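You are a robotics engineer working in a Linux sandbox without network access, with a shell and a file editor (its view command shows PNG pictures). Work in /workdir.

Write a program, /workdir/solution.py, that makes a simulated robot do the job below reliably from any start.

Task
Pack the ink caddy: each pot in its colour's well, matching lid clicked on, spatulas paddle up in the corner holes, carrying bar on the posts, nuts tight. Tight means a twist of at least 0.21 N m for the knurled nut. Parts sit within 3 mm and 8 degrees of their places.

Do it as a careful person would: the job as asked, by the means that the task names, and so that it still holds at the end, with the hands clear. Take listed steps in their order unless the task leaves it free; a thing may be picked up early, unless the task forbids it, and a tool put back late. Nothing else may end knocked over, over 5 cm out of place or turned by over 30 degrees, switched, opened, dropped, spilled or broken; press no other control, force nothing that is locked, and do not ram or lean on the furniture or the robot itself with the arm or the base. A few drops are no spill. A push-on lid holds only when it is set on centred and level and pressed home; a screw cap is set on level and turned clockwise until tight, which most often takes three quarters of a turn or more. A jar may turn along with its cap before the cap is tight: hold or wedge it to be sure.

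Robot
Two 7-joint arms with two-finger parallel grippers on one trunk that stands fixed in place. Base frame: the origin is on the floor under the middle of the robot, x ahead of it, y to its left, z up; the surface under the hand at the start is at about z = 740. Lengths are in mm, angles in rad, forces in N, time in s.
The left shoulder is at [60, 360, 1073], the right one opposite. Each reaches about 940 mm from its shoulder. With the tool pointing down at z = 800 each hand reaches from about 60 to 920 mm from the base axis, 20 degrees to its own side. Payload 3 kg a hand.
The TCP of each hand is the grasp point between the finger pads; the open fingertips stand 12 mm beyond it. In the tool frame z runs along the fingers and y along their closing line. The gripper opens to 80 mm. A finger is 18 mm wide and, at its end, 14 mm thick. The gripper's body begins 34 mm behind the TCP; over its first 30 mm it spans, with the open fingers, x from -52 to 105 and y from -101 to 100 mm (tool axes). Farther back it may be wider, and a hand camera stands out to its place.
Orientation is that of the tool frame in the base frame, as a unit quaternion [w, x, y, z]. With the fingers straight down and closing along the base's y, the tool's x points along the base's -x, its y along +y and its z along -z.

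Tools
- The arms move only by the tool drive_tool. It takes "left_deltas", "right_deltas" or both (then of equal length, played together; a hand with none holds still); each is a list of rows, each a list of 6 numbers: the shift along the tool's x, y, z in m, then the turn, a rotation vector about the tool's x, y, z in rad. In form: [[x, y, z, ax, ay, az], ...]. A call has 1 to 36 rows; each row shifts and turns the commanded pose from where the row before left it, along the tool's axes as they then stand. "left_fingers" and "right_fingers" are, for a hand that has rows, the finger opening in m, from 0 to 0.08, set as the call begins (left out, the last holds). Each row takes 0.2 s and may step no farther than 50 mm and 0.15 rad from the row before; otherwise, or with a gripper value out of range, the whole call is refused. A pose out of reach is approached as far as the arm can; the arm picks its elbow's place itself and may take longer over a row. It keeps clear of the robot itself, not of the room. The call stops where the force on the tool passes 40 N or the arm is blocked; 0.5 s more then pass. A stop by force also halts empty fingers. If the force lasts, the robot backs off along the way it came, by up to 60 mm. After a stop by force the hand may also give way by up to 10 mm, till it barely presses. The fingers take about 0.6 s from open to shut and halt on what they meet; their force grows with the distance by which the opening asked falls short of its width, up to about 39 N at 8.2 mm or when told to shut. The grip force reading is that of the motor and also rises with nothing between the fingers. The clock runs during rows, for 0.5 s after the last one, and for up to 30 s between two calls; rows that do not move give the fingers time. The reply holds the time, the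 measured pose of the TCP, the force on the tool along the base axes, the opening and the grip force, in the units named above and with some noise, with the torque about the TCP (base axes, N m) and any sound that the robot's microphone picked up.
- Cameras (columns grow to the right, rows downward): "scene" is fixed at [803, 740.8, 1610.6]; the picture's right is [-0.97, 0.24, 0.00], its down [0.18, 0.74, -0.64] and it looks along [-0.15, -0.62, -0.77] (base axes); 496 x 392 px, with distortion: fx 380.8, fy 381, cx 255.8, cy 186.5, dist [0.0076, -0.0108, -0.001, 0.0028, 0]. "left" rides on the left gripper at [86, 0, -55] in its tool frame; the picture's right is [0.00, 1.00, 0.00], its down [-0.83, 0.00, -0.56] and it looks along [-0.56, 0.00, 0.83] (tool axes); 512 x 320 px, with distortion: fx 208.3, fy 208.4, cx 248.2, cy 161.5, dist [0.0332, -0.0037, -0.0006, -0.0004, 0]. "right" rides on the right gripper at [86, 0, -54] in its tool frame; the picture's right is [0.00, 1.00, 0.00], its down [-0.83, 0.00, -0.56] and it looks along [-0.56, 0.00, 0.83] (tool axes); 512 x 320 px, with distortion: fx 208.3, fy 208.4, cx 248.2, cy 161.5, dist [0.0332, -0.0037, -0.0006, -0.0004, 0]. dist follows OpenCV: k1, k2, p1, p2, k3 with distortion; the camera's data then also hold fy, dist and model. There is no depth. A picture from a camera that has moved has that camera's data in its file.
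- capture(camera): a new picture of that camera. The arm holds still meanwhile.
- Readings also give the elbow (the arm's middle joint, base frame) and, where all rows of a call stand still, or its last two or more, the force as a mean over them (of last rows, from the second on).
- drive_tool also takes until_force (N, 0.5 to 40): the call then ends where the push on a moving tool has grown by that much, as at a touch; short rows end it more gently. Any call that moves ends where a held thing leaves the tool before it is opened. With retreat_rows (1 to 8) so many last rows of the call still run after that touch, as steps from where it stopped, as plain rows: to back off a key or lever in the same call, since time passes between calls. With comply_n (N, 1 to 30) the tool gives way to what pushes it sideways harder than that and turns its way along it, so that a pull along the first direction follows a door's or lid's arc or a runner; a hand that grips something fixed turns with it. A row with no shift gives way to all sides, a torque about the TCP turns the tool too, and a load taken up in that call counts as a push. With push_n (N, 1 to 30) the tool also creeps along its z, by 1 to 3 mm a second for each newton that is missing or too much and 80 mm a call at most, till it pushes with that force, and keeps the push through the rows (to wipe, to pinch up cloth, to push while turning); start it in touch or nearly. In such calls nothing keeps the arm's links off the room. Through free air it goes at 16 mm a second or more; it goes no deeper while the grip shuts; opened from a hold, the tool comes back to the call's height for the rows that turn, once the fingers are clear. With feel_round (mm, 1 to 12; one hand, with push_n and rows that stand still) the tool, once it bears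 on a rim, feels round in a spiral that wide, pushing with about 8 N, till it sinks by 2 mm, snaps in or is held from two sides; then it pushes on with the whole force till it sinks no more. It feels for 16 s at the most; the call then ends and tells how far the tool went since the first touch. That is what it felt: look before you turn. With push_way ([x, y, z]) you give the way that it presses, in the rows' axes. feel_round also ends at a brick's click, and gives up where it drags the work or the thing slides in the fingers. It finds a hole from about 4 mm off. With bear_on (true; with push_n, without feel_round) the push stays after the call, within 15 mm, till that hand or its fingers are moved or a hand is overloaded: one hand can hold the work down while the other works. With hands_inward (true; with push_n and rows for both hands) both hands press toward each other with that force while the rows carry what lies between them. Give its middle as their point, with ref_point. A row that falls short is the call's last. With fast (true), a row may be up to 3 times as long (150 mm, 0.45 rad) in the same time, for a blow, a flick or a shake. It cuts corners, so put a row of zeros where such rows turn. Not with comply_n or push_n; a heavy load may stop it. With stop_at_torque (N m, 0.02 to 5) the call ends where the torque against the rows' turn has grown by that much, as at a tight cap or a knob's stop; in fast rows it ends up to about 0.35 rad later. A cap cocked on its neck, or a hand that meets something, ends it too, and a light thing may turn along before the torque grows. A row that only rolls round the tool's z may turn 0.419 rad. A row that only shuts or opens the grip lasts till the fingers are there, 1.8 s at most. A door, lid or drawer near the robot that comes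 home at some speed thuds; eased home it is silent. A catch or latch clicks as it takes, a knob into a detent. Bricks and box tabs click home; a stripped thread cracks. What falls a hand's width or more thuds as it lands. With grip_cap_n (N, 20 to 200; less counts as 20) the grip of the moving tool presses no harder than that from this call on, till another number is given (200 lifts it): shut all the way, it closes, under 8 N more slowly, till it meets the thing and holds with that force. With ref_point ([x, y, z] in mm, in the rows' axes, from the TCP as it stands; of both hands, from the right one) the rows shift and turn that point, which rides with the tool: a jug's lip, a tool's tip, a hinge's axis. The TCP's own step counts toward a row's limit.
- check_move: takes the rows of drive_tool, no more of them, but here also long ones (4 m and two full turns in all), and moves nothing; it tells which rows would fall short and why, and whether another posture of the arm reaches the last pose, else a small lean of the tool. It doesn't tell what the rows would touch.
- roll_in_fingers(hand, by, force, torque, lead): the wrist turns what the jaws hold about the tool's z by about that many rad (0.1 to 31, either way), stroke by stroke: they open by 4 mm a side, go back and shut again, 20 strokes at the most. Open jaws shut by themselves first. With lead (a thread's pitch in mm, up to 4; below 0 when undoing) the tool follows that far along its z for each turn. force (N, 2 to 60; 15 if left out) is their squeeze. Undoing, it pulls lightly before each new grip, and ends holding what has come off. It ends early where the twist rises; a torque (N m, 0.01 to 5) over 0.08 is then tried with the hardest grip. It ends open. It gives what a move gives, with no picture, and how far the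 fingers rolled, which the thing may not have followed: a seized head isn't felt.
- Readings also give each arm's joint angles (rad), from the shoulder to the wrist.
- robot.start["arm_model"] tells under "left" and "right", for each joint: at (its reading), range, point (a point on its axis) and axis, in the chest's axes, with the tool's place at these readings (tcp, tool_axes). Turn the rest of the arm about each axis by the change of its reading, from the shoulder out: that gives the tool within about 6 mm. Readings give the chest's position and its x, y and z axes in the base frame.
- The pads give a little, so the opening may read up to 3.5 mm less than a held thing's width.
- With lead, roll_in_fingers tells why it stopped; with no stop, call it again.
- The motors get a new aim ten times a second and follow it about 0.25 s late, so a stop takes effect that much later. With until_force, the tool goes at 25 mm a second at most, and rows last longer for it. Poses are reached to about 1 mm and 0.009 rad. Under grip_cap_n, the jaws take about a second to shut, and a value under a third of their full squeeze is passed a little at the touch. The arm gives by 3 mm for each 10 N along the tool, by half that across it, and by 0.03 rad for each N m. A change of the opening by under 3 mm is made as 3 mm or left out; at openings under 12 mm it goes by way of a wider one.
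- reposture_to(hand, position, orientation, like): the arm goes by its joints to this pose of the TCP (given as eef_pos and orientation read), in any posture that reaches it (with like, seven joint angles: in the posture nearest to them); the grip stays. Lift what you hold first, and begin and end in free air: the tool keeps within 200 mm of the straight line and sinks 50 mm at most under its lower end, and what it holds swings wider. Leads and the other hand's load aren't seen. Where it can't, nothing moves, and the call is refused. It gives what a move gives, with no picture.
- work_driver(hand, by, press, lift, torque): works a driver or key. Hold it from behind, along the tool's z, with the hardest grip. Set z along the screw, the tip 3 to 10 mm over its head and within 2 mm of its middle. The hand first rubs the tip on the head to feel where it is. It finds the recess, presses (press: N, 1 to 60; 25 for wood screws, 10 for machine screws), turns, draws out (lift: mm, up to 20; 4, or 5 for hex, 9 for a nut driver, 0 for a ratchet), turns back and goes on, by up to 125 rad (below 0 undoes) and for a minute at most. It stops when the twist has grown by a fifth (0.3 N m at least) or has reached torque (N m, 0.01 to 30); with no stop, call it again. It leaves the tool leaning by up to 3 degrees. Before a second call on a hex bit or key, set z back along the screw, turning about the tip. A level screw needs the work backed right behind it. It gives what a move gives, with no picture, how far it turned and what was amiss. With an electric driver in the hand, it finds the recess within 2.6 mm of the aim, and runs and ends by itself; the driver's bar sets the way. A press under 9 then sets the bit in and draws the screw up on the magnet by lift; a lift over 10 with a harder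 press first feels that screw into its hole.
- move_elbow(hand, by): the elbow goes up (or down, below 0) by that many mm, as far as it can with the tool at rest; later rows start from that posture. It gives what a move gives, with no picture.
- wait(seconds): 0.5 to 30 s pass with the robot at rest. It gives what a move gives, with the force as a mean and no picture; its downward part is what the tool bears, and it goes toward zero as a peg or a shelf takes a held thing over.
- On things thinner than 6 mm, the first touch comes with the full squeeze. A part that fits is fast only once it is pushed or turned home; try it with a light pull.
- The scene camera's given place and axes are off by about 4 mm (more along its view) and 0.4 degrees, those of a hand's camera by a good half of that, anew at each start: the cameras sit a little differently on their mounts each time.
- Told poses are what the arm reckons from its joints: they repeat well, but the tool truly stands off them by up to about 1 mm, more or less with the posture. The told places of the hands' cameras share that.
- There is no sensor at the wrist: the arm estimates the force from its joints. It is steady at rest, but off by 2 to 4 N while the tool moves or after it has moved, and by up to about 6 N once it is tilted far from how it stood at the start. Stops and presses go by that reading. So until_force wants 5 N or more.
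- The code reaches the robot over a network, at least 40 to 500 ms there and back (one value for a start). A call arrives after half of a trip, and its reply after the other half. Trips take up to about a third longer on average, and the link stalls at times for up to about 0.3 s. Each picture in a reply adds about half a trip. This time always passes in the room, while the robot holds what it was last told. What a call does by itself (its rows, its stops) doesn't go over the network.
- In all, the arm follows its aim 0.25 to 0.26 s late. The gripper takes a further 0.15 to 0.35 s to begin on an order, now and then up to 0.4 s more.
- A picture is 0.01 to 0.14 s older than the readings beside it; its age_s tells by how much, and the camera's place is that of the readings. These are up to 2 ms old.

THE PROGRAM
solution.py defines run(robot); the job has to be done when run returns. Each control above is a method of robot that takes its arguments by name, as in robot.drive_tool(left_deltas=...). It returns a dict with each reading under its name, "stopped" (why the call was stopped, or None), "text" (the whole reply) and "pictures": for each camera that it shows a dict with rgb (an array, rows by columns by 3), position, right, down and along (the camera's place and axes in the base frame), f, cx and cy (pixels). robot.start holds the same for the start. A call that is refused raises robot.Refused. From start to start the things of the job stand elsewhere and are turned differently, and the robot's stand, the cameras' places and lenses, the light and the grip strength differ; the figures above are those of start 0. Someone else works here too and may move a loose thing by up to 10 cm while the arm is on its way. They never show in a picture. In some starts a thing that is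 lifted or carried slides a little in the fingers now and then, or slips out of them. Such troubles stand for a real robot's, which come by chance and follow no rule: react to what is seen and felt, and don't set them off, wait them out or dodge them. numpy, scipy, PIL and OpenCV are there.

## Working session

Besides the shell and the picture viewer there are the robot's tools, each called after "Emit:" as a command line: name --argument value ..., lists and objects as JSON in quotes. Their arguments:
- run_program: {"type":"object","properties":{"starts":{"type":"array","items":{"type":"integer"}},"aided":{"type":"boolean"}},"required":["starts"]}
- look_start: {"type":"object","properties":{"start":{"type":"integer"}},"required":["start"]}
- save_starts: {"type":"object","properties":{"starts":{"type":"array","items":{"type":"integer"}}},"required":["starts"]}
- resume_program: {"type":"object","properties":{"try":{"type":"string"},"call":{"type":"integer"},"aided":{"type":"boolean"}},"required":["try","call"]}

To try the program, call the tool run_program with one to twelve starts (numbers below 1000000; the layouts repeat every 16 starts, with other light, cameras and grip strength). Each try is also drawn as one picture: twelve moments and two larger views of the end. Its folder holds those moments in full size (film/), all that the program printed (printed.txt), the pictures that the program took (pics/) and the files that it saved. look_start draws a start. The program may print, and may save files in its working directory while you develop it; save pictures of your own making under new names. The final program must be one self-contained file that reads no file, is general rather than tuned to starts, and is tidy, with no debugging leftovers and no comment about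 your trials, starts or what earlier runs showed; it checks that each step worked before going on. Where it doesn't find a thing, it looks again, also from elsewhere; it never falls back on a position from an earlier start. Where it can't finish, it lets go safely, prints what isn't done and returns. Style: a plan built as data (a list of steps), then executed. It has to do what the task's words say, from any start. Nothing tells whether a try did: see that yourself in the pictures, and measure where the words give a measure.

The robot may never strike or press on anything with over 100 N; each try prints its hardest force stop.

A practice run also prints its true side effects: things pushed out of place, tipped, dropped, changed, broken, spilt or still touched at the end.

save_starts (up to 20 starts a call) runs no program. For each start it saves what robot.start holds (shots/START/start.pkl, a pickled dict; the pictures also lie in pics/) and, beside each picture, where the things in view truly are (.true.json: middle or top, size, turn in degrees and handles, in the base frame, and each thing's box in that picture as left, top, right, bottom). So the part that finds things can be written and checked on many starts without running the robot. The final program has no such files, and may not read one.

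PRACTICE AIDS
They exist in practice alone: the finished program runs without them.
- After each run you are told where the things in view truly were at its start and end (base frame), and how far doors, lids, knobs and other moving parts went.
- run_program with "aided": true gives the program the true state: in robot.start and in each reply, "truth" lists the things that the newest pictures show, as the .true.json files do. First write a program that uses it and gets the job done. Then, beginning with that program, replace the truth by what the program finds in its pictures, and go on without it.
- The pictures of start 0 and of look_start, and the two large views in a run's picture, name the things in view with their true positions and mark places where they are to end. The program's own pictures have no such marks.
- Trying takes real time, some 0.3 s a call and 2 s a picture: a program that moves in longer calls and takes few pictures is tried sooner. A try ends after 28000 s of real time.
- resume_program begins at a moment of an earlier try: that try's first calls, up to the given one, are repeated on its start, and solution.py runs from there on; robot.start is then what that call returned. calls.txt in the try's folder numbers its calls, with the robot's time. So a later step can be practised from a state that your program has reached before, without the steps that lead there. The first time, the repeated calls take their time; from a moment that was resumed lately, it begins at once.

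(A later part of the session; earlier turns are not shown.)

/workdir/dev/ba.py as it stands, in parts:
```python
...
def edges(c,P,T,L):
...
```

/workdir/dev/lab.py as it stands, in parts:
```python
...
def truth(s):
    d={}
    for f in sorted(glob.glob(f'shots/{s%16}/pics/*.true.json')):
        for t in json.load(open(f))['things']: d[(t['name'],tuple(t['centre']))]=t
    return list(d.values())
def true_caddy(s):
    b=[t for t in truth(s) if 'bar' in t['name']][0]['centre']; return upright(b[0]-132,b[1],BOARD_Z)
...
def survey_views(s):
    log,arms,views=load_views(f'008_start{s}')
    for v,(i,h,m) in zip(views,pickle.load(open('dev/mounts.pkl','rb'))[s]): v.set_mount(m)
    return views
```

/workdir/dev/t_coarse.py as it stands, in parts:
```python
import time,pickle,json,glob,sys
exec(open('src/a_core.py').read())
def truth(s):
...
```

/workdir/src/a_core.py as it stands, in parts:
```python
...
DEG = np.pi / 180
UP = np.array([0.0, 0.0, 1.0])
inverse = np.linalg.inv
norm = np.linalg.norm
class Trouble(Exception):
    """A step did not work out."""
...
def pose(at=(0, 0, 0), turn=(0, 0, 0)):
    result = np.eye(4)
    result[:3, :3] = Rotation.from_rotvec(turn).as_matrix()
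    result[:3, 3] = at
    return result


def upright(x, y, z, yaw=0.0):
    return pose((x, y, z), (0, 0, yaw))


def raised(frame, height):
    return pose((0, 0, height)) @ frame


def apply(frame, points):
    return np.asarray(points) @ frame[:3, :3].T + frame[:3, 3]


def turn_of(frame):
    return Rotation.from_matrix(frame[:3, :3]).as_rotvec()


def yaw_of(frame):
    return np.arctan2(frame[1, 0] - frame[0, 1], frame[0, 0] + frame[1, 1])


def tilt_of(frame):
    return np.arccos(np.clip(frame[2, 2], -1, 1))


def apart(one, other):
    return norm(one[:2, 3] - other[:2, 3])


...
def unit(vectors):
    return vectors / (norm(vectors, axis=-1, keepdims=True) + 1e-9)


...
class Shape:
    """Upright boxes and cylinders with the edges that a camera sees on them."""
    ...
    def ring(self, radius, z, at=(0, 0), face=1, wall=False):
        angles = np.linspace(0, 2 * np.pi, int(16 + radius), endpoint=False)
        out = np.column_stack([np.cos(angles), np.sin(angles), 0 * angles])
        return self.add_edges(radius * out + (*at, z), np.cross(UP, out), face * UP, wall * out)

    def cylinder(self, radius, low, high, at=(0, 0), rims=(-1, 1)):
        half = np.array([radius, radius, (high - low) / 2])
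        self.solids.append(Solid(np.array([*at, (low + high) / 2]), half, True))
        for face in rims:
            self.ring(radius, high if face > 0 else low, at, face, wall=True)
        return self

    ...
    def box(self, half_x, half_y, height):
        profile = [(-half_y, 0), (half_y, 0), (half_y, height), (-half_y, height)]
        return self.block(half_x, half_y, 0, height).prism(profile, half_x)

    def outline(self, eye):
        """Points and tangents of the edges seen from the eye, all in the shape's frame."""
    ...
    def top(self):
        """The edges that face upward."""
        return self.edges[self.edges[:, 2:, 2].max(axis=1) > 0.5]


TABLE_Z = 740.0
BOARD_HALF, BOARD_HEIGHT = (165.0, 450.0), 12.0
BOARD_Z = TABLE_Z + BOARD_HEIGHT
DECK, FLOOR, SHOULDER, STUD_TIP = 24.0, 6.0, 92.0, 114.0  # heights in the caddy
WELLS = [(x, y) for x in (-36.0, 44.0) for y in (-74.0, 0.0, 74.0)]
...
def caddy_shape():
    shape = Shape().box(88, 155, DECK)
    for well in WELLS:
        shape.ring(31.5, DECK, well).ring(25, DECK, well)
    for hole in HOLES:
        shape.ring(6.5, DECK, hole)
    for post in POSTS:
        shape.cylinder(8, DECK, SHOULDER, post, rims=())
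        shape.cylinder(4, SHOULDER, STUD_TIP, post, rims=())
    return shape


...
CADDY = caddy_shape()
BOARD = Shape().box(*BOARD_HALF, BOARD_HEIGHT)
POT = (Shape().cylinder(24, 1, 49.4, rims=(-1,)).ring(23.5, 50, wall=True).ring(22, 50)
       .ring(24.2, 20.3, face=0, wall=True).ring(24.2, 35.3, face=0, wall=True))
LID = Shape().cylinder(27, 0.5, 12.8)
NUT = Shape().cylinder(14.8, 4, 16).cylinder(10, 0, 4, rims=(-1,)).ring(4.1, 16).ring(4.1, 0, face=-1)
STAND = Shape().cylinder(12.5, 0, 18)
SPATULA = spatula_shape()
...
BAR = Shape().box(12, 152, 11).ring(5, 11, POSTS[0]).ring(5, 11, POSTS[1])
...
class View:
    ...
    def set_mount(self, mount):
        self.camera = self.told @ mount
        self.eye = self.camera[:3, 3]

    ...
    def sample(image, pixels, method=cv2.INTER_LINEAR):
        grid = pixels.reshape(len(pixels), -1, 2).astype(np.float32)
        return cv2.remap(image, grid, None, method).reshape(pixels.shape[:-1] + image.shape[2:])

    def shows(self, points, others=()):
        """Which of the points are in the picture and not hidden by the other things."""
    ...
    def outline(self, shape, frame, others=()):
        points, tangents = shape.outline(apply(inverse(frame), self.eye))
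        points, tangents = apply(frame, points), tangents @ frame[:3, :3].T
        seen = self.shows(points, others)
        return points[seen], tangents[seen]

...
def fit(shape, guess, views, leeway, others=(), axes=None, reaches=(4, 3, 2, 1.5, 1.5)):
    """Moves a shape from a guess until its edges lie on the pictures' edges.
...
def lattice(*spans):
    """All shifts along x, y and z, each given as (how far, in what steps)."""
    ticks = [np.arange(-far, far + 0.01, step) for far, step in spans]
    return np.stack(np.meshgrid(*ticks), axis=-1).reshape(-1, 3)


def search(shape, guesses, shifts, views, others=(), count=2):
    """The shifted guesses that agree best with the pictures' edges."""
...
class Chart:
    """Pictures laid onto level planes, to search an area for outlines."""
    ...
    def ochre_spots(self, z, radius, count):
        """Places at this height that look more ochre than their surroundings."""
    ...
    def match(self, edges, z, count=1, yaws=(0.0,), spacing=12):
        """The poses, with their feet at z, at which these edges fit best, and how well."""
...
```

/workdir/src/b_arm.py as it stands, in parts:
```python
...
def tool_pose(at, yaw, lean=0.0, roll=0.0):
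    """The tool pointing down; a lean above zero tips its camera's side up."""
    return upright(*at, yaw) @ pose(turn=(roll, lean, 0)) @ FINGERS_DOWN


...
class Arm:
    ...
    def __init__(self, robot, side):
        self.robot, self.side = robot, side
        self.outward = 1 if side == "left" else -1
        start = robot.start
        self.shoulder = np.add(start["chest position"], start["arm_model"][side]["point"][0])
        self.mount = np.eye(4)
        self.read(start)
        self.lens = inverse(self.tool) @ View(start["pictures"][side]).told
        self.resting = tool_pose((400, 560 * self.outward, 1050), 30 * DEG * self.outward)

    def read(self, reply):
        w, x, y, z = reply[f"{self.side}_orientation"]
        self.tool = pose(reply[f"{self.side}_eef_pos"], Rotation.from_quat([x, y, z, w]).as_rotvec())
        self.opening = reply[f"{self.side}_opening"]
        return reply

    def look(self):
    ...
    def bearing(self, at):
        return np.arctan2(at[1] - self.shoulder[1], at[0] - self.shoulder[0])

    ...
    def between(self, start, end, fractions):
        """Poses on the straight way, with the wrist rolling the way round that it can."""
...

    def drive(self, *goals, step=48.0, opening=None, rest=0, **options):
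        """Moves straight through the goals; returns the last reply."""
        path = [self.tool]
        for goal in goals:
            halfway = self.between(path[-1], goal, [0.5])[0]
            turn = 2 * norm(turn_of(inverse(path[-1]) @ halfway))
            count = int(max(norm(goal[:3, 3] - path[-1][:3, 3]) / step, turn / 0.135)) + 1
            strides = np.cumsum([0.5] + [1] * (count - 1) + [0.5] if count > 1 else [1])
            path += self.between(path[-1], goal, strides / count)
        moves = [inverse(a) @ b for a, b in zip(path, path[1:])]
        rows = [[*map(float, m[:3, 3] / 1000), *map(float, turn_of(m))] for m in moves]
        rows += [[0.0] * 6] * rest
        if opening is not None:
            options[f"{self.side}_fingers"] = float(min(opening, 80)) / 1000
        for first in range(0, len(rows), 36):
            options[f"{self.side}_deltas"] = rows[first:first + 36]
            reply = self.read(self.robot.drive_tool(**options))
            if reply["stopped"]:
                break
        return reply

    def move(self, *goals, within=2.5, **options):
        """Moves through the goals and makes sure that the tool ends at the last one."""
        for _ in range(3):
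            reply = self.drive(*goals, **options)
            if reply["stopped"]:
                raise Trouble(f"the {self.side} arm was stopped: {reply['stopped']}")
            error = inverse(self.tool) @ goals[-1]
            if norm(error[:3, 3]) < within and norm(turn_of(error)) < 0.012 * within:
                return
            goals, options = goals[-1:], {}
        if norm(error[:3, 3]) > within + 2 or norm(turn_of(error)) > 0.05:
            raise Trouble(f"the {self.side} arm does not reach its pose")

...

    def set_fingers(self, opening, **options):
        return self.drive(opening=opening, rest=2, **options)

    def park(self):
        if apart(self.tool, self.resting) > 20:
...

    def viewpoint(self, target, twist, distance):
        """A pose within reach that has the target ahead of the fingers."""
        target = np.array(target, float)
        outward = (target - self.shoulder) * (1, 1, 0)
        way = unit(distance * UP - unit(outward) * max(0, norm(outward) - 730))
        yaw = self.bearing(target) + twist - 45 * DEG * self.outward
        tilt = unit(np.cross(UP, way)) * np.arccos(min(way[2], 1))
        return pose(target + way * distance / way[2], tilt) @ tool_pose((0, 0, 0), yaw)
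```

```bash
cd /workdir && python3 - <<'E'
s=open('src/a_core.py').read()
s=s.replace("shape.cylinder(8, DECK, SHOULDER, post, rims=())","shape.cylinder(8, DECK, SHOULDER, post, rims=(1,))")
s=s.replace("NUT = Shape().cylinder(14.8, 4, 16).cylinder(10, 0, 4, rims=(-1,))","NUT = Shape().cylinder(14.8, 5, 16).cylinder(9, 0, 5, rims=(-1,))")
s=s.replace("STAND = Shape()","REST = Shape().box(15, 6, 8)\nSTAND = Shape()")
open('src/a_core.py','w').write(s)
s=open('src/b_arm.py').read()
old=s[s.index("    def drive(self"):s.index("    def move(self")]
new='''    def drive(self, *goals, step=48.0, opening=None, **options):
        """Moves straight through the goals, halting at each; returns the last reply."""
        path = [self.tool]
        for goal in goals:
            halfway = self.between(path[-1], goal, [0.5])[0]
            turn = 2 * norm(turn_of(inverse(path[-1]) @ halfway))
            count = int(max(norm(goal[:3, 3] - path[-1][:3, 3]) / step, turn / 0.135)) + 1
            strides = np.cumsum([0.5] + [1] * (count - 1) + [0.5] if count > 1 else [1])
            path += self.between(path[-1], goal, strides / count) + [goal]
        moves = [inverse(a) @ b for a, b in zip(path, path[1:-1])]
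        rows = [np.round([*m[:3, 3] / 1000, *turn_of(m)], 7).tolist() for m in moves] or [[0.0] * 6]
        if opening is not None:
            options[f"{self.side}_fingers"] = float(min(opening, 80)) / 1000
        for first in range(0, len(rows), 36):
            options[f"{self.side}_deltas"] = rows[first:first + 36]
            reply = self.read(self.robot.drive_tool(**options))
            if reply["stopped"]:
                break
        return reply

'''
s=s.replace(old,new)
s=s.replace('''    def set_fingers(self, opening, **options):
        return self.drive(opening=opening, rest=2, **options)

''','''    def lower(self, depth, force=7.0, step=4.5):
        """Goes straight down; returns whether it touched something on the way."""
        return bool(self.drive(raised(self.tool, -depth), step=step, until_force=force)["stopped"])

''')
s=s.replace('''        self.opening = reply[f"{self.side}_opening"]
''','''        self.opening = reply[f"{self.side}_opening"]
        self.clicked |= "snap" in reply["text"] or "click" in reply["text"]
''').replace("        self.mount = np.eye(4)\n","        self.mount, self.clicked = np.eye(4), False\n")
old=s[s.index("    def viewpoint("):]
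new='''    def viewpoint(self, target, twist, distance):
        """A pose within reach from which the camera has the target in the middle of its view."""
        target = np.array(target, float)
        outward = (target - self.shoulder) * (1, 1, 0)
        way = unit(distance * UP - unit(outward) * max(0, norm(outward) - 720))
        yaw = self.bearing(target) + twist - 45 * DEG * self.outward
        tilt = unit(np.cross(UP, way)) * np.arccos(min(way[2], 1))
        return pose(target + way * distance / way[2], tilt) @ tool_pose((0, 0, 0), yaw, 6 * DEG)
'''
s=s.replace(old,new)
open('src/b_arm.py','w').write(s)
E
cat > src/c_sight.py <<'E'


# ---------------------------------------------------------------- the things and where they are

# hold: the point that is gripped; widths: across it, for the jaws along its y and its x;
# sure: the support from which a fit counts.
Kind = namedtuple("Kind", "name shape hold widths round sure")
POTS = Kind("pot", POT, (0, 0, 41), (48, 48), True, 0.36)
LIDS = Kind("lid", LID, (0, 0, 14.5), (54, 54), True, 0.42)
SPATULAS = Kind("spatula", SPATULA, (0, 0, 96), (18, 4), False, 0.28)
BARS = Kind("carrying bar", BAR, (0, 62, 14), (None, 24), False, 0.45)
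NUTS = Kind("nut", NUT, (0, 0, 15.5), (29, 29), True, 0.38)
COLOURS = {"red": (155, 45, 42), "yellow": (170, 135, 22), "blue": (50, 72, 130),
           "green": (42, 100, 54), "black": (38, 36, 35), "pink": (165, 85, 115)}
CIRCLE = Shape().ring(1, 0).edges[:, 0]


class Thing:
    """Something on the table. Its pose is None as long as it has to be looked for."""

    halo = 1.0

    def __init__(self, shape, frame=None, kind=None, colour=None):
        self.shape, self.pose, self.kind, self.colour = shape, frame, kind, colour
        self.packed, self.last_seen = False, None

    def __str__(self):
        return " ".join(filter(None, (self.colour, self.kind.name)))

    def lose(self):
        self.last_seen, self.pose, self.packed = self.pose[:3, 3], None, False

    def distance(self, points):
        return self.shape.distance(apply(inverse(self.pose), points))


def middle_of(shape, frame):
    points = apply(frame, shape.edges[:, 0])
    return (points.max(axis=0) + points.min(axis=0)) / 2


def lowest(shape, frame):
    return apply(frame, shape.edges[:, 0])[:, 2].min()


def settled(shape, frame, at, floor):
    """The shape, turned as in the frame, with its middle over a place and its foot on a floor."""
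    return pose((*(at - middle_of(shape, frame)[:2]), floor - lowest(shape, frame))) @ frame


def nearest_views(views, at, count=4):
    ends = np.array([at, at + 20 * UP])
    return sorted((view for view in views if view.shows(ends).all()),
                  key=lambda view: norm(view.eye - at))[:count]


def tint(rgb):
    """The hue as a vector that is short for grey, and that gloss changes little."""
    chroma = rgb - np.mean(rgb)
    return chroma / (norm(chroma) + 0.1 * np.mean(rgb) + 4)


def colour_misfit(names, views, frame, circles, others=()):
    """How unlike each named colour some circles (radius, height) of a thing look."""
    misfits = []
    for radius, z in circles:
        points = apply(frame, radius * CIRCLE + z * UP)
        seen = [(view, points[view.shows(points, others)]) for view in nearest_views(views, points[0], 5)]
        samples = [np.median(view.sample(view.rgb, view.pixels(part)), axis=0)
                   for view, part in seen if len(part) > 2]
        if samples:
            shade = tint(np.median(samples, axis=0))
            misfits.append([norm(shade - tint(np.array(COLOURS[name]))) for name in names])
    return np.mean(misfits, axis=0) if misfits else np.ones(len(names))


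def find_caddy(view, middle, half, yaws):
    guess = Chart([view], middle, half, 3).match(CADDY.top(), BOARD_Z, yaws=yaws)[0][0]
    return fit(CADDY, guess, [view], (6, 6, 4, 0.01, 0.01, 0.04), reaches=(6, 4, 3, 2, 1.5, 1.5))


def calibrate(views, caddy):
    """How a hand's camera sits on its mount, and the caddy's pose, from views of the caddy."""
    sights = []
    for view in views:
        found = find_caddy(view, caddy[:2, 3], (200, 200), [yaw_of(caddy)])
        if found.support > 0.4 and apart(found.pose, caddy) < 20:
            points = view.outline(CADDY, found.pose)[0]
            sights.append((view, apply(inverse(found.pose), points), view.pixels(points)))
    if len(sights) < 3:
        raise Trouble("the caddy is not seen from enough sides")

    def poses(x):
        return pose(3 * x[:3], 0.005 * x[3:6]), caddy @ upright(*(x[6:] * (30, 30, 0.3, 0.05)))

    def misses(x):
        mount, frame = poses(x)
        parts = [x]
        for view, points, pixels in sights:
            view.set_mount(mount)
            miss = view.pixels(apply(frame, points)) - pixels
            parts.append(8 * miss.ravel() / np.sqrt(len(points)))
        return np.hstack(parts)

    solution = least_squares(misses, np.zeros(10))
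    if solution.cost > 40:
        raise Trouble("the views of the caddy disagree")
    return poses(solution.x)


class Bench:
    """What is known of the table: the board, the caddy, the fixtures and the loose things."""

    def __init__(self):
        self.board, self.caddy, self.fixtures = Thing(BOARD), Thing(CADDY), []
        self.things = [Thing(kind.shape, None, kind, colour) for kind in (POTS, LIDS) for colour in COLOURS]
        self.things += [Thing(kind.shape, None, kind) for kind in [BARS] + 2 * [NUTS] + 4 * [SPATULAS]]

    def all_of(self, kind):
        return [thing for thing in self.things if thing.kind is kind]

    def missing(self):
        return [thing for thing in self.things if thing.pose is None]

    def around(self, at, radius, but=None):
        """The caddy, fixtures and things that come within about the radius of a place."""
        return [thing for thing in [self.caddy] + self.fixtures + self.things
                if thing is not but and thing.pose is not None
                and thing.distance(np.array([[at[0], at[1], thing.pose[2, 3]]]))[0] < radius]

    def floor_gap(self, points):
        return np.minimum(self.board.distance(points), points[..., 2] - TABLE_Z)

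    def floors(self, at):
        """The heights on which something at this place can stand."""
        outside = (np.abs(apply(inverse(self.board.pose), (*at[:2], 0))[:2]) - BOARD_HALF).max()
        return [z for z, possible in ((BOARD_Z, outside < 8), (TABLE_Z, outside > -8)) if possible]

    def clearance(self, points, but=None):
        """For each set of points, the room to the nearest thing; the floor may come closer."""
        flat = points.reshape(-1, 3)
        middle, span = (flat.max(axis=0) + flat.min(axis=0)) / 2, norm(np.ptp(flat, axis=0)[:2]) / 2
        room = self.floor_gap(points).min(axis=-1) + 7
        for thing in self.around(middle, span + 20, but):
            room = np.minimum(room, thing.distance(points).min(axis=-1))
        return room

    def move_caddy(self, frame):
        for thing in self.things:
            if thing.packed:
                thing.pose = frame @ inverse(self.caddy.pose) @ thing.pose
        self.caddy.pose = frame

    def measure_caddy(self, view):
        """Updates the caddy from one picture; returns whether it is seen near where it was."""
        others = self.around(self.caddy.pose[:3, 3], 260, self.caddy)
        for shifts in (lattice((0, 1), (0, 1), (0, 1)), lattice((15, 2.5), (15, 2.5), (0, 1))):
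            guess = upright(*self.caddy.pose[:2, 3], BOARD_Z, yaw_of(self.caddy.pose))
            guess = search(CADDY, [guess], shifts, [view], others)[0]
            found = fit(CADDY, guess, [view], (2, 2, 0.5, 0.001, 0.001, 0.01), others)
            if found.support > 0.4 and found.count > 40:
                self.move_caddy(found.pose)
                return True
        return False

    def measure(self, thing, guesses, views, span=5.0):
        """The best fit of a thing that rests near one of the guesses."""
        kind, at = thing.kind, middle_of(thing.shape, guesses[0])
        views = nearest_views(views, at)
        others = self.around(at, 90, thing)
        fits = []
        for guess in search(kind.shape, guesses, lattice((span, 1.25), (span, 1.25), (0, 1)), views, others,
                            count=1 + len(guesses) // 12):
            sway = 0.04 if kind in (SPATULAS, BARS) else 0.15 if tilt_of(guess) > 0.1 else 0.01
            leeway = (2, 2, 0.4, sway, sway, {SPATULAS: 0.3, BARS: 0.03}.get(kind, sway))
            foot = guess[:3, 3] if tilt_of(guess) < 0.1 else middle_of(kind.shape, guess)
            fits.append(fit(kind.shape, guess, views, leeway, others, pose(foot)))
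        return max(fits, key=lambda found: found.support)

    def candidates(self, kind, chart):
        """Groups of poses, each for one place that may hold a thing of this kind."""
        if kind in (POTS, LIDS, BARS):
            yaws = np.arange(0, 180, 2) * DEG if kind is BARS else [0.0]
            for z in (BOARD_Z, TABLE_Z) + (BOARD_Z + 8,) * (kind is BARS):
                for frame, score in chart.match(kind.shape.top(), z, 14, yaws):
                    if score > 0.45 and (kind is BARS or z in self.floors(frame[:2, 3])):
                        yield [frame]
            return
        for at in chart.ochre_spots(BOARD_Z + 8, 14, 30):
            if kind is SPATULAS:
                yield [upright(*at, BOARD_Z, yaw * DEG) for yaw in range(0, 180, 30)]
            else:
                turns = [upright(0, 0, 0, yaw * DEG) @ pose(turn=(0, tilt * DEG, 0))
                         for tilt in (0, 25, 45, 90, 180) for yaw in range(0, 360 if tilt % 180 else 1, 30)]
                yield [settled(NUT, turn, at, z) for z in self.floors(at) for turn in turns]

    def is_vacant(self, shape, frame):
        at = middle_of(shape, frame)
        return all(thing in self.fixtures or thing.distance(at[None])[0] > 6
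                   and thing.distance(np.array([[*at[:2], thing.pose[2, 3] + 6]]))[0] > 6
                   for thing in self.around(at, 30))

    def spot(self, kind, chart):
        """Gives the missing things of a kind the poses that the chart shows for them."""
        missing = [thing for thing in self.all_of(kind) if thing.pose is None]
        fits = [self.measure(missing[0], group, chart.views, 7.5)
                for group in self.candidates(kind, chart) if self.is_vacant(kind.shape, group[0])]
        frames = []
        for found in sorted(fits, key=lambda found: -found.support):
            if found.support > kind.sure and all(apart(found.pose, frame) > 22 for frame in frames):
                frames.append(found.pose)
        frames = frames[:len(missing)]
        costs = np.zeros((len(frames), len(missing)))
        if kind in (POTS, LIDS):
            circles = [(14, 48), (25.5, 28)] if kind is POTS else [(16, 13)]
            for row, frame in zip(costs, frames):
                row += colour_misfit([thing.colour for thing in missing], chart.views, frame, circles,
                                     [Thing(kind.shape, frame)] * (kind is POTS))
        for row, column in zip(*linear_sum_assignment(costs)):
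            if costs[row, column] < 0.6:
                missing[column].pose = frames[row]
                self.note_fixtures(missing[column])

    def note_fixtures(self, thing):
        """Adds the stand that a spatula is found in, or the rests under the bar."""
        frame = upright(*thing.pose[:2, 3], BOARD_Z, yaw_of(thing.pose))
        if thing.kind is SPATULAS and tilt_of(thing.pose) < 0.2:
            self.fixtures.append(Thing(STAND, frame))
        if thing.kind is BARS and abs(thing.pose[2, 3] - BOARD_Z - 8) < 3:
            self.fixtures += [Thing(REST, frame @ pose((0, y, 0))) for y in (-96, 96)]

    def check(self, views, at, radius):
        """Measures the loose things that these pictures show near a place, or marks them lost."""
        for thing in self.around(at, radius):
            if thing.kind and not thing.packed:
                middle = middle_of(thing.shape, thing.pose)
                others = self.around(middle, 90, thing)
                clear = [view for view in views if norm(view.eye - middle) < 380
                         and view.shows(apply(thing.pose, thing.shape.top()[:, 0]), others).mean() > 0.7]
                if clear:
                    found = self.measure(thing, [thing.pose], clear)
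                    if found.support > 0.8 * thing.kind.sure:
                        thing.pose = found.pose
                    elif found.count:
                        thing.lose()

    def take_stock(self, views, middle, half):
        chart = Chart(views, middle[:2], half)
        for kind in (POTS, LIDS, BARS, SPATULAS, NUTS):
            if any(thing.kind is kind for thing in self.missing()):
                self.spot(kind, chart)
E
cat > dev/t_stock.py <<'E'
exec(open('dev/lab.py').read())
for s in (6,9,10,14):
    views=survey_views(s); c=true_caddy(s); t0=time.time(); b=Bench(); b.caddy.pose=c; b.board.pose=c@pose((-10,0,-12)); tr=truth(s)
    b.take_stock(views,c[:2,3]-(40,0),(300,520)); out=[]
    for t in b.things:
        if t.pose is None: out.append(f'{t} MISSING'); continue
        ds=[norm(t.pose[:2,3]-q['centre'][:2]) for q in tr if t.kind.name in q['name'].split('pot spat')[-1]+' '+q['name'][4:]*('spat' in q['name']) and (t.colour or '') in q['name']]
        out.append(f"{str(t)[:10]} {min(ds):.1f}" if ds else f"{t} {t.pose[:3,3]} t{tilt_of(t.pose)/DEG:.0f}")
    print(s,round(time.time()-t0,1),' | '.join(out))
    b.check(views,c[:3,3],500); print('  lost',[str(t) for t in b.missing()], [[round(tilt_of(t.pose)/DEG,1),round(yaw_of(t.pose)/DEG)] for t in b.all_of(SPATULAS) if t.pose is not None])
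    print('  ',[list(COLOURS)[i] for i in linear_sum_assignment([colour_misfit(COLOURS,views,c@pose((*w,0)),[(28.2,DECK)]) for w in WELLS])[1]])
E
python3 dev/t_stock.py
```

```text
6 10.7 red pot 0.4 | yellow pot 0.5 | blue pot 0.6 | green pot 0.9 | black pot 0.6 | pink pot 0.7 | red lid 0.9 | yellow lid 1.4 | blue lid 1.2 | green lid 0.8 | black lid 1.1 | pink lid [ 711.66 -213.92  751.73] t0 | carrying b 1.8 | nut [435.15 -32.54 739.92] t0 | nut [446.61  55.48 739.97] t0 | spatula 0.9 | spatula 1.0 | spatula 2.0 | spatula 3.2
  lost [] [[np.float64(0.3), -1], [np.float64(1.0), -1], [np.float64(0.8), -1], [np.float64(0.7), 1]]
   ['pink', 'black', 'green', 'blue', 'yellow', 'red']
9 11.0 red pot 0.5 | yellow pot 0.8 | blue pot 0.4 | green pot MISSING | black pot 0.4 | pink pot 0.6 | red lid 1.5 | yellow lid 1.0 | blue lid 1.6 | green lid 1.3 | black lid 1.4 | pink lid [ 775.65 -212.69  751.52] t0 | carrying b 1.4 | nut [ 465.12 -148.48  739.66] t0 | nut [520.34 -30.55 754.16] t89 | spatula 0.9 | spatula 0.9 | spatula 2.2 | spatula 2.5
  lost ['green pot'] [[np.float64(0.3), -2], [np.float64(0.4), 1], [np.float64(0.7), 0], [np.float64(0.6), 0]]
   ['pink', 'black', 'green', 'blue', 'yellow', 'red']
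10 11.4 red pot 0.4 | yellow pot 0.3 | blue pot MISSING | green pot 0.3 | black pot 0.3 | pink pot 0.7 | red lid 2.1 | yellow lid 2.2 | blue lid 2.3 | green lid 2.2 | black lid 2.2 | pink lid [835.12 -71.13 751.73] t0 | carrying b 0.7 | nut [513.17  36.65 740.19] t0 | nut [622.87  35.95 752.  ] t0 | spatula 0.7 | spatula 1.9 | spatula 1.5 | spatula 1.4
  lost ['blue pot'] [[np.float64(0.6), -1], [np.float64(0.4), -1], [np.float64(0.5), -1], [np.float64(0.3), 0]]
   ['pink', 'black', 'green', 'blue', 'yellow', 'red']
14 12.5 red pot 0.9 | yellow pot 0.5 | blue pot 0.5 | green pot MISSING | black pot 0.7 | pink pot 0.4 | red lid 1.8 | yellow lid 2.2 | blue lid 2.3 | green lid 1.4 | black lid 1.9 | pink lid [761.46 -63.14 751.69] t0 | carrying b 1.0 | nut [518.37  46.67 743.57] t23 | nut [507.77 188.25 740.03] t0 | spatula 0.4 | spatula 0.4 | spatula 2.8 | spatula 3.0
  lost ['green pot'] [[np.float64(0.2), -2], [np.float64(0.4), -1], [np.float64(0.7), 1], [np.float64(0.8), -1]]
   ['pink', 'black', 'green', 'blue', 'yellow', 'red']
```

```bash
cd /workdir && cat > dev/t_dbg.py <<'E'
exec(open('dev/lab.py').read())
for s in (9,10,14):
    views=survey_views(s); c=true_caddy(s); b=Bench(); b.caddy.pose=c; b.board.pose=c@pose((-10,0,-12)); ch=Chart(views,c[:2,3]-(40,0),(300,520))
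    for g in b.candidates(POTS,ch):
        f=b.measure(b.things[0],g,views,7.5); print(s,g[0][:3,3],b.is_vacant(POT,g[0]),round(f.support,2),colour_misfit(COLOURS,views,f.pose,[(14,48)],[Thing(POT,f.pose)]),colour_misfit(COLOURS,views,f.pose,[(25.5,28)],[Thing(POT,f.pose)]))
E
python3 dev/t_dbg.py
```

```text
9 [670. 321. 752.] True 0.67 [1. 1. 1. 1. 1. 1.] [1.12 1.3  0.47 1.1  0.61 0.87]
9 [566.5 223.5 752. ] True 0.65 [1. 1. 1. 1. 1. 1.] [0.6  0.09 1.65 1.14 0.62 0.85]
9 [776.5 319.5 752. ] True 0.62 [1. 1. 1. 1. 1. 1.] [0.99 0.51 1.38 0.62 0.56 1.11]
9 [746.5 243.  752. ] True 0.68 [1. 1. 1. 1. 1. 1.] [0.05 0.66 1.55 1.48 0.63 0.34]
9 [670. 234. 752.] True 0.68 [1. 1. 1. 1. 1. 1.] [0.64 0.46 1.24 0.89 0.23 0.71]
9 [551.5 333.  752. ] True 0.59 [1. 1. 1. 1. 1. 1.] [0.42 0.9  1.21 1.4  0.5  0.15]
10 [721.5 469.5 752. ] True 0.72 [1. 1. 1. 1. 1. 1.] [0.54 0.42 1.31 1.   0.28 0.64]
10 [810.  469.5 752. ] True 0.74 [1. 1. 1. 1. 1. 1.] [1.22 0.76 1.3  0.37 0.68 1.29]
10 [868.5 402.  752. ] True 0.69 [1. 1. 1. 1. 1. 1.] [0.02 0.66 1.59 1.51 0.67 0.36]
10 [606.  325.5 752. ] True 0.65 [1. 1. 1. 1. 1. 1.] [0.71 0.04 1.69 1.1  0.69 0.96]
10 [592.5 474.  752. ] True 0.64 [1. 1. 1. 1. 1. 1.] [0.29 0.89 1.38 1.53 0.62 0.06]
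10 [703.5 399.  752. ] True 0.75 [1. 1. 1. 1. 1. 1.] [0.59 0.57 1.16 0.95 0.13 0.61]
14 [670.  469.5 752. ] True 0.6 [1. 1. 1. 1. 1. 1.] [1.4  1.54 0.19 1.13 0.85 1.15]
14 [743.5 486.  752. ] True 0.66 [1. 1. 1. 1. 1. 1.] [1.01 0.51 1.41 0.63 0.59 1.13]
14 [647.5 399.  752. ] True 0.67 [1. 1. 1. 1. 1. 1.] [0.5  0.37 1.37 1.04 0.34 0.64]
14 [761.5 385.5 752. ] True 0.63 [1. 1. 1. 1. 1. 1.] [0.31 0.41 1.5  1.26 0.49 0.54]
14 [542.5 442.5 752. ] True 0.5 [1. 1. 1. 1. 1. 1.] [0.33 0.87 1.3  1.45 0.54 0.09]
14 [548.5 318.  752. ] True 0.62 [1. 1. 1. 1. 1. 1.] [0.65 0.04 1.67 1.12 0.65 0.9 ]
```

```bash
cd /workdir && python3 - <<'E'
s=open('src/c_sight.py').read()
old=s[s.index("def colour_misfit"):s.index("def find_caddy")]
new='''def colour_misfit(names, views, frame, paint):
    """How unlike each named colour the painted rings of a thing look."""
    misfits = []
    for ring in paint:
        points = apply(frame, ring.edges[:, 0])
        normals = ring.edges[:, 2:].sum(axis=1) @ frame[:3, :3].T
        samples = []
        for view in nearest_views(views, points.mean(axis=0), 5):
            seen = view.shows(points) & ((normals * unit(view.eye - points)).sum(axis=1) > 0.3)
            if seen.sum() > 2:
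                samples.append(np.median(view.sample(view.rgb, view.pixels(points[seen])), axis=0))
        if samples:
            shade = tint(np.median(samples, axis=0))
            misfits.append([norm(shade - tint(np.array(COLOURS[name]))) for name in names])
    return np.mean(misfits, axis=0) if misfits else np.ones(len(names))


'''
s=s.replace(old,new)
s=s.replace('''CIRCLE = Shape().ring(1, 0).edges[:, 0]
''','''PAINT = {POTS: [Shape().ring(14, 49), Shape().ring(24, 28, face=0, wall=True)],
         LIDS: [Shape().ring(16, 13)]}
WELL_PAINT = [Shape().ring(28.2, DECK)]
''')
old=s[s.index("        if kind in (POTS, LIDS):\n            circles"):s.index("        for row, column in zip(*linear")]
s=s.replace(old,'''        if kind in PAINT:
            for row, frame in zip(costs, frames):
                row += colour_misfit([thing.colour for thing in missing], chart.views, frame, PAINT[kind])
''')
open('src/c_sight.py','w').write(s)
s=open('src/a_core.py').read()
s=s.replace("cylinder(27, 0.5, 12.8)","cylinder(27, 0.4, 12.6)")
open('src/a_core.py','w').write(s)
E
sed -i 's/\[(28.2,DECK)\]/WELL_PAINT/' dev/t_stock.py
cat > dev/t_dbg.py <<'E'
exec(open('dev/lab.py').read())
for s in (6,9,10,14):
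    views=survey_views(s); c=true_caddy(s); out=[]
    for t in truth(s):
        k=POTS if 'ink pot' in t['name'] else LIDS if 'lid' in t['name'] else None
        if k:
            m=colour_misfit(COLOURS,views,upright(*t['centre'][:2],752),PAINT[k]); i=list(COLOURS).index(t['name'].split()[0]); out.append(f"{t['name'][:3]}{k.name[0]} {m[i]:.2f}/{np.delete(m,i).min():.2f}")
    print(s,*out)
E
python3 dev/t_dbg.py
```

```text
6 redp 0.04/0.33 yelp 0.02/0.67 blup 0.03/1.02 grep 0.08/0.88 blap 0.20/0.62 pinp 0.08/0.35 redl 0.05/0.34 yell 0.02/0.69 blul 0.03/1.00 grel 0.06/0.94 blal 0.25/0.73
9 redp 0.03/0.34 yelp 0.04/0.68 blup 0.05/1.02 grep 0.11/0.88 blap 0.23/0.69 pinp 0.20/0.45 redl 0.12/0.38 yell 0.01/0.67 blul 0.03/1.01 grel 0.03/0.90 blal 0.04/0.60
10 redp 0.01/0.34 yelp 0.03/0.69 blup 0.08/1.02 grep 0.03/0.90 blap 0.19/0.72 pinp 0.06/0.33 redl 0.00/0.35 yell 0.01/0.67 blul 0.03/1.05 grel 0.02/0.91 blal 0.10/0.58
14 redp 0.03/0.35 yelp 0.02/0.67 blup 0.05/1.00 grep 0.12/0.83 blap 0.15/0.67 pinp 0.08/0.29 redl 0.03/0.33 yell 0.01/0.67 blul 0.02/1.02 grel 0.03/0.90 blal 0.05/0.63
```

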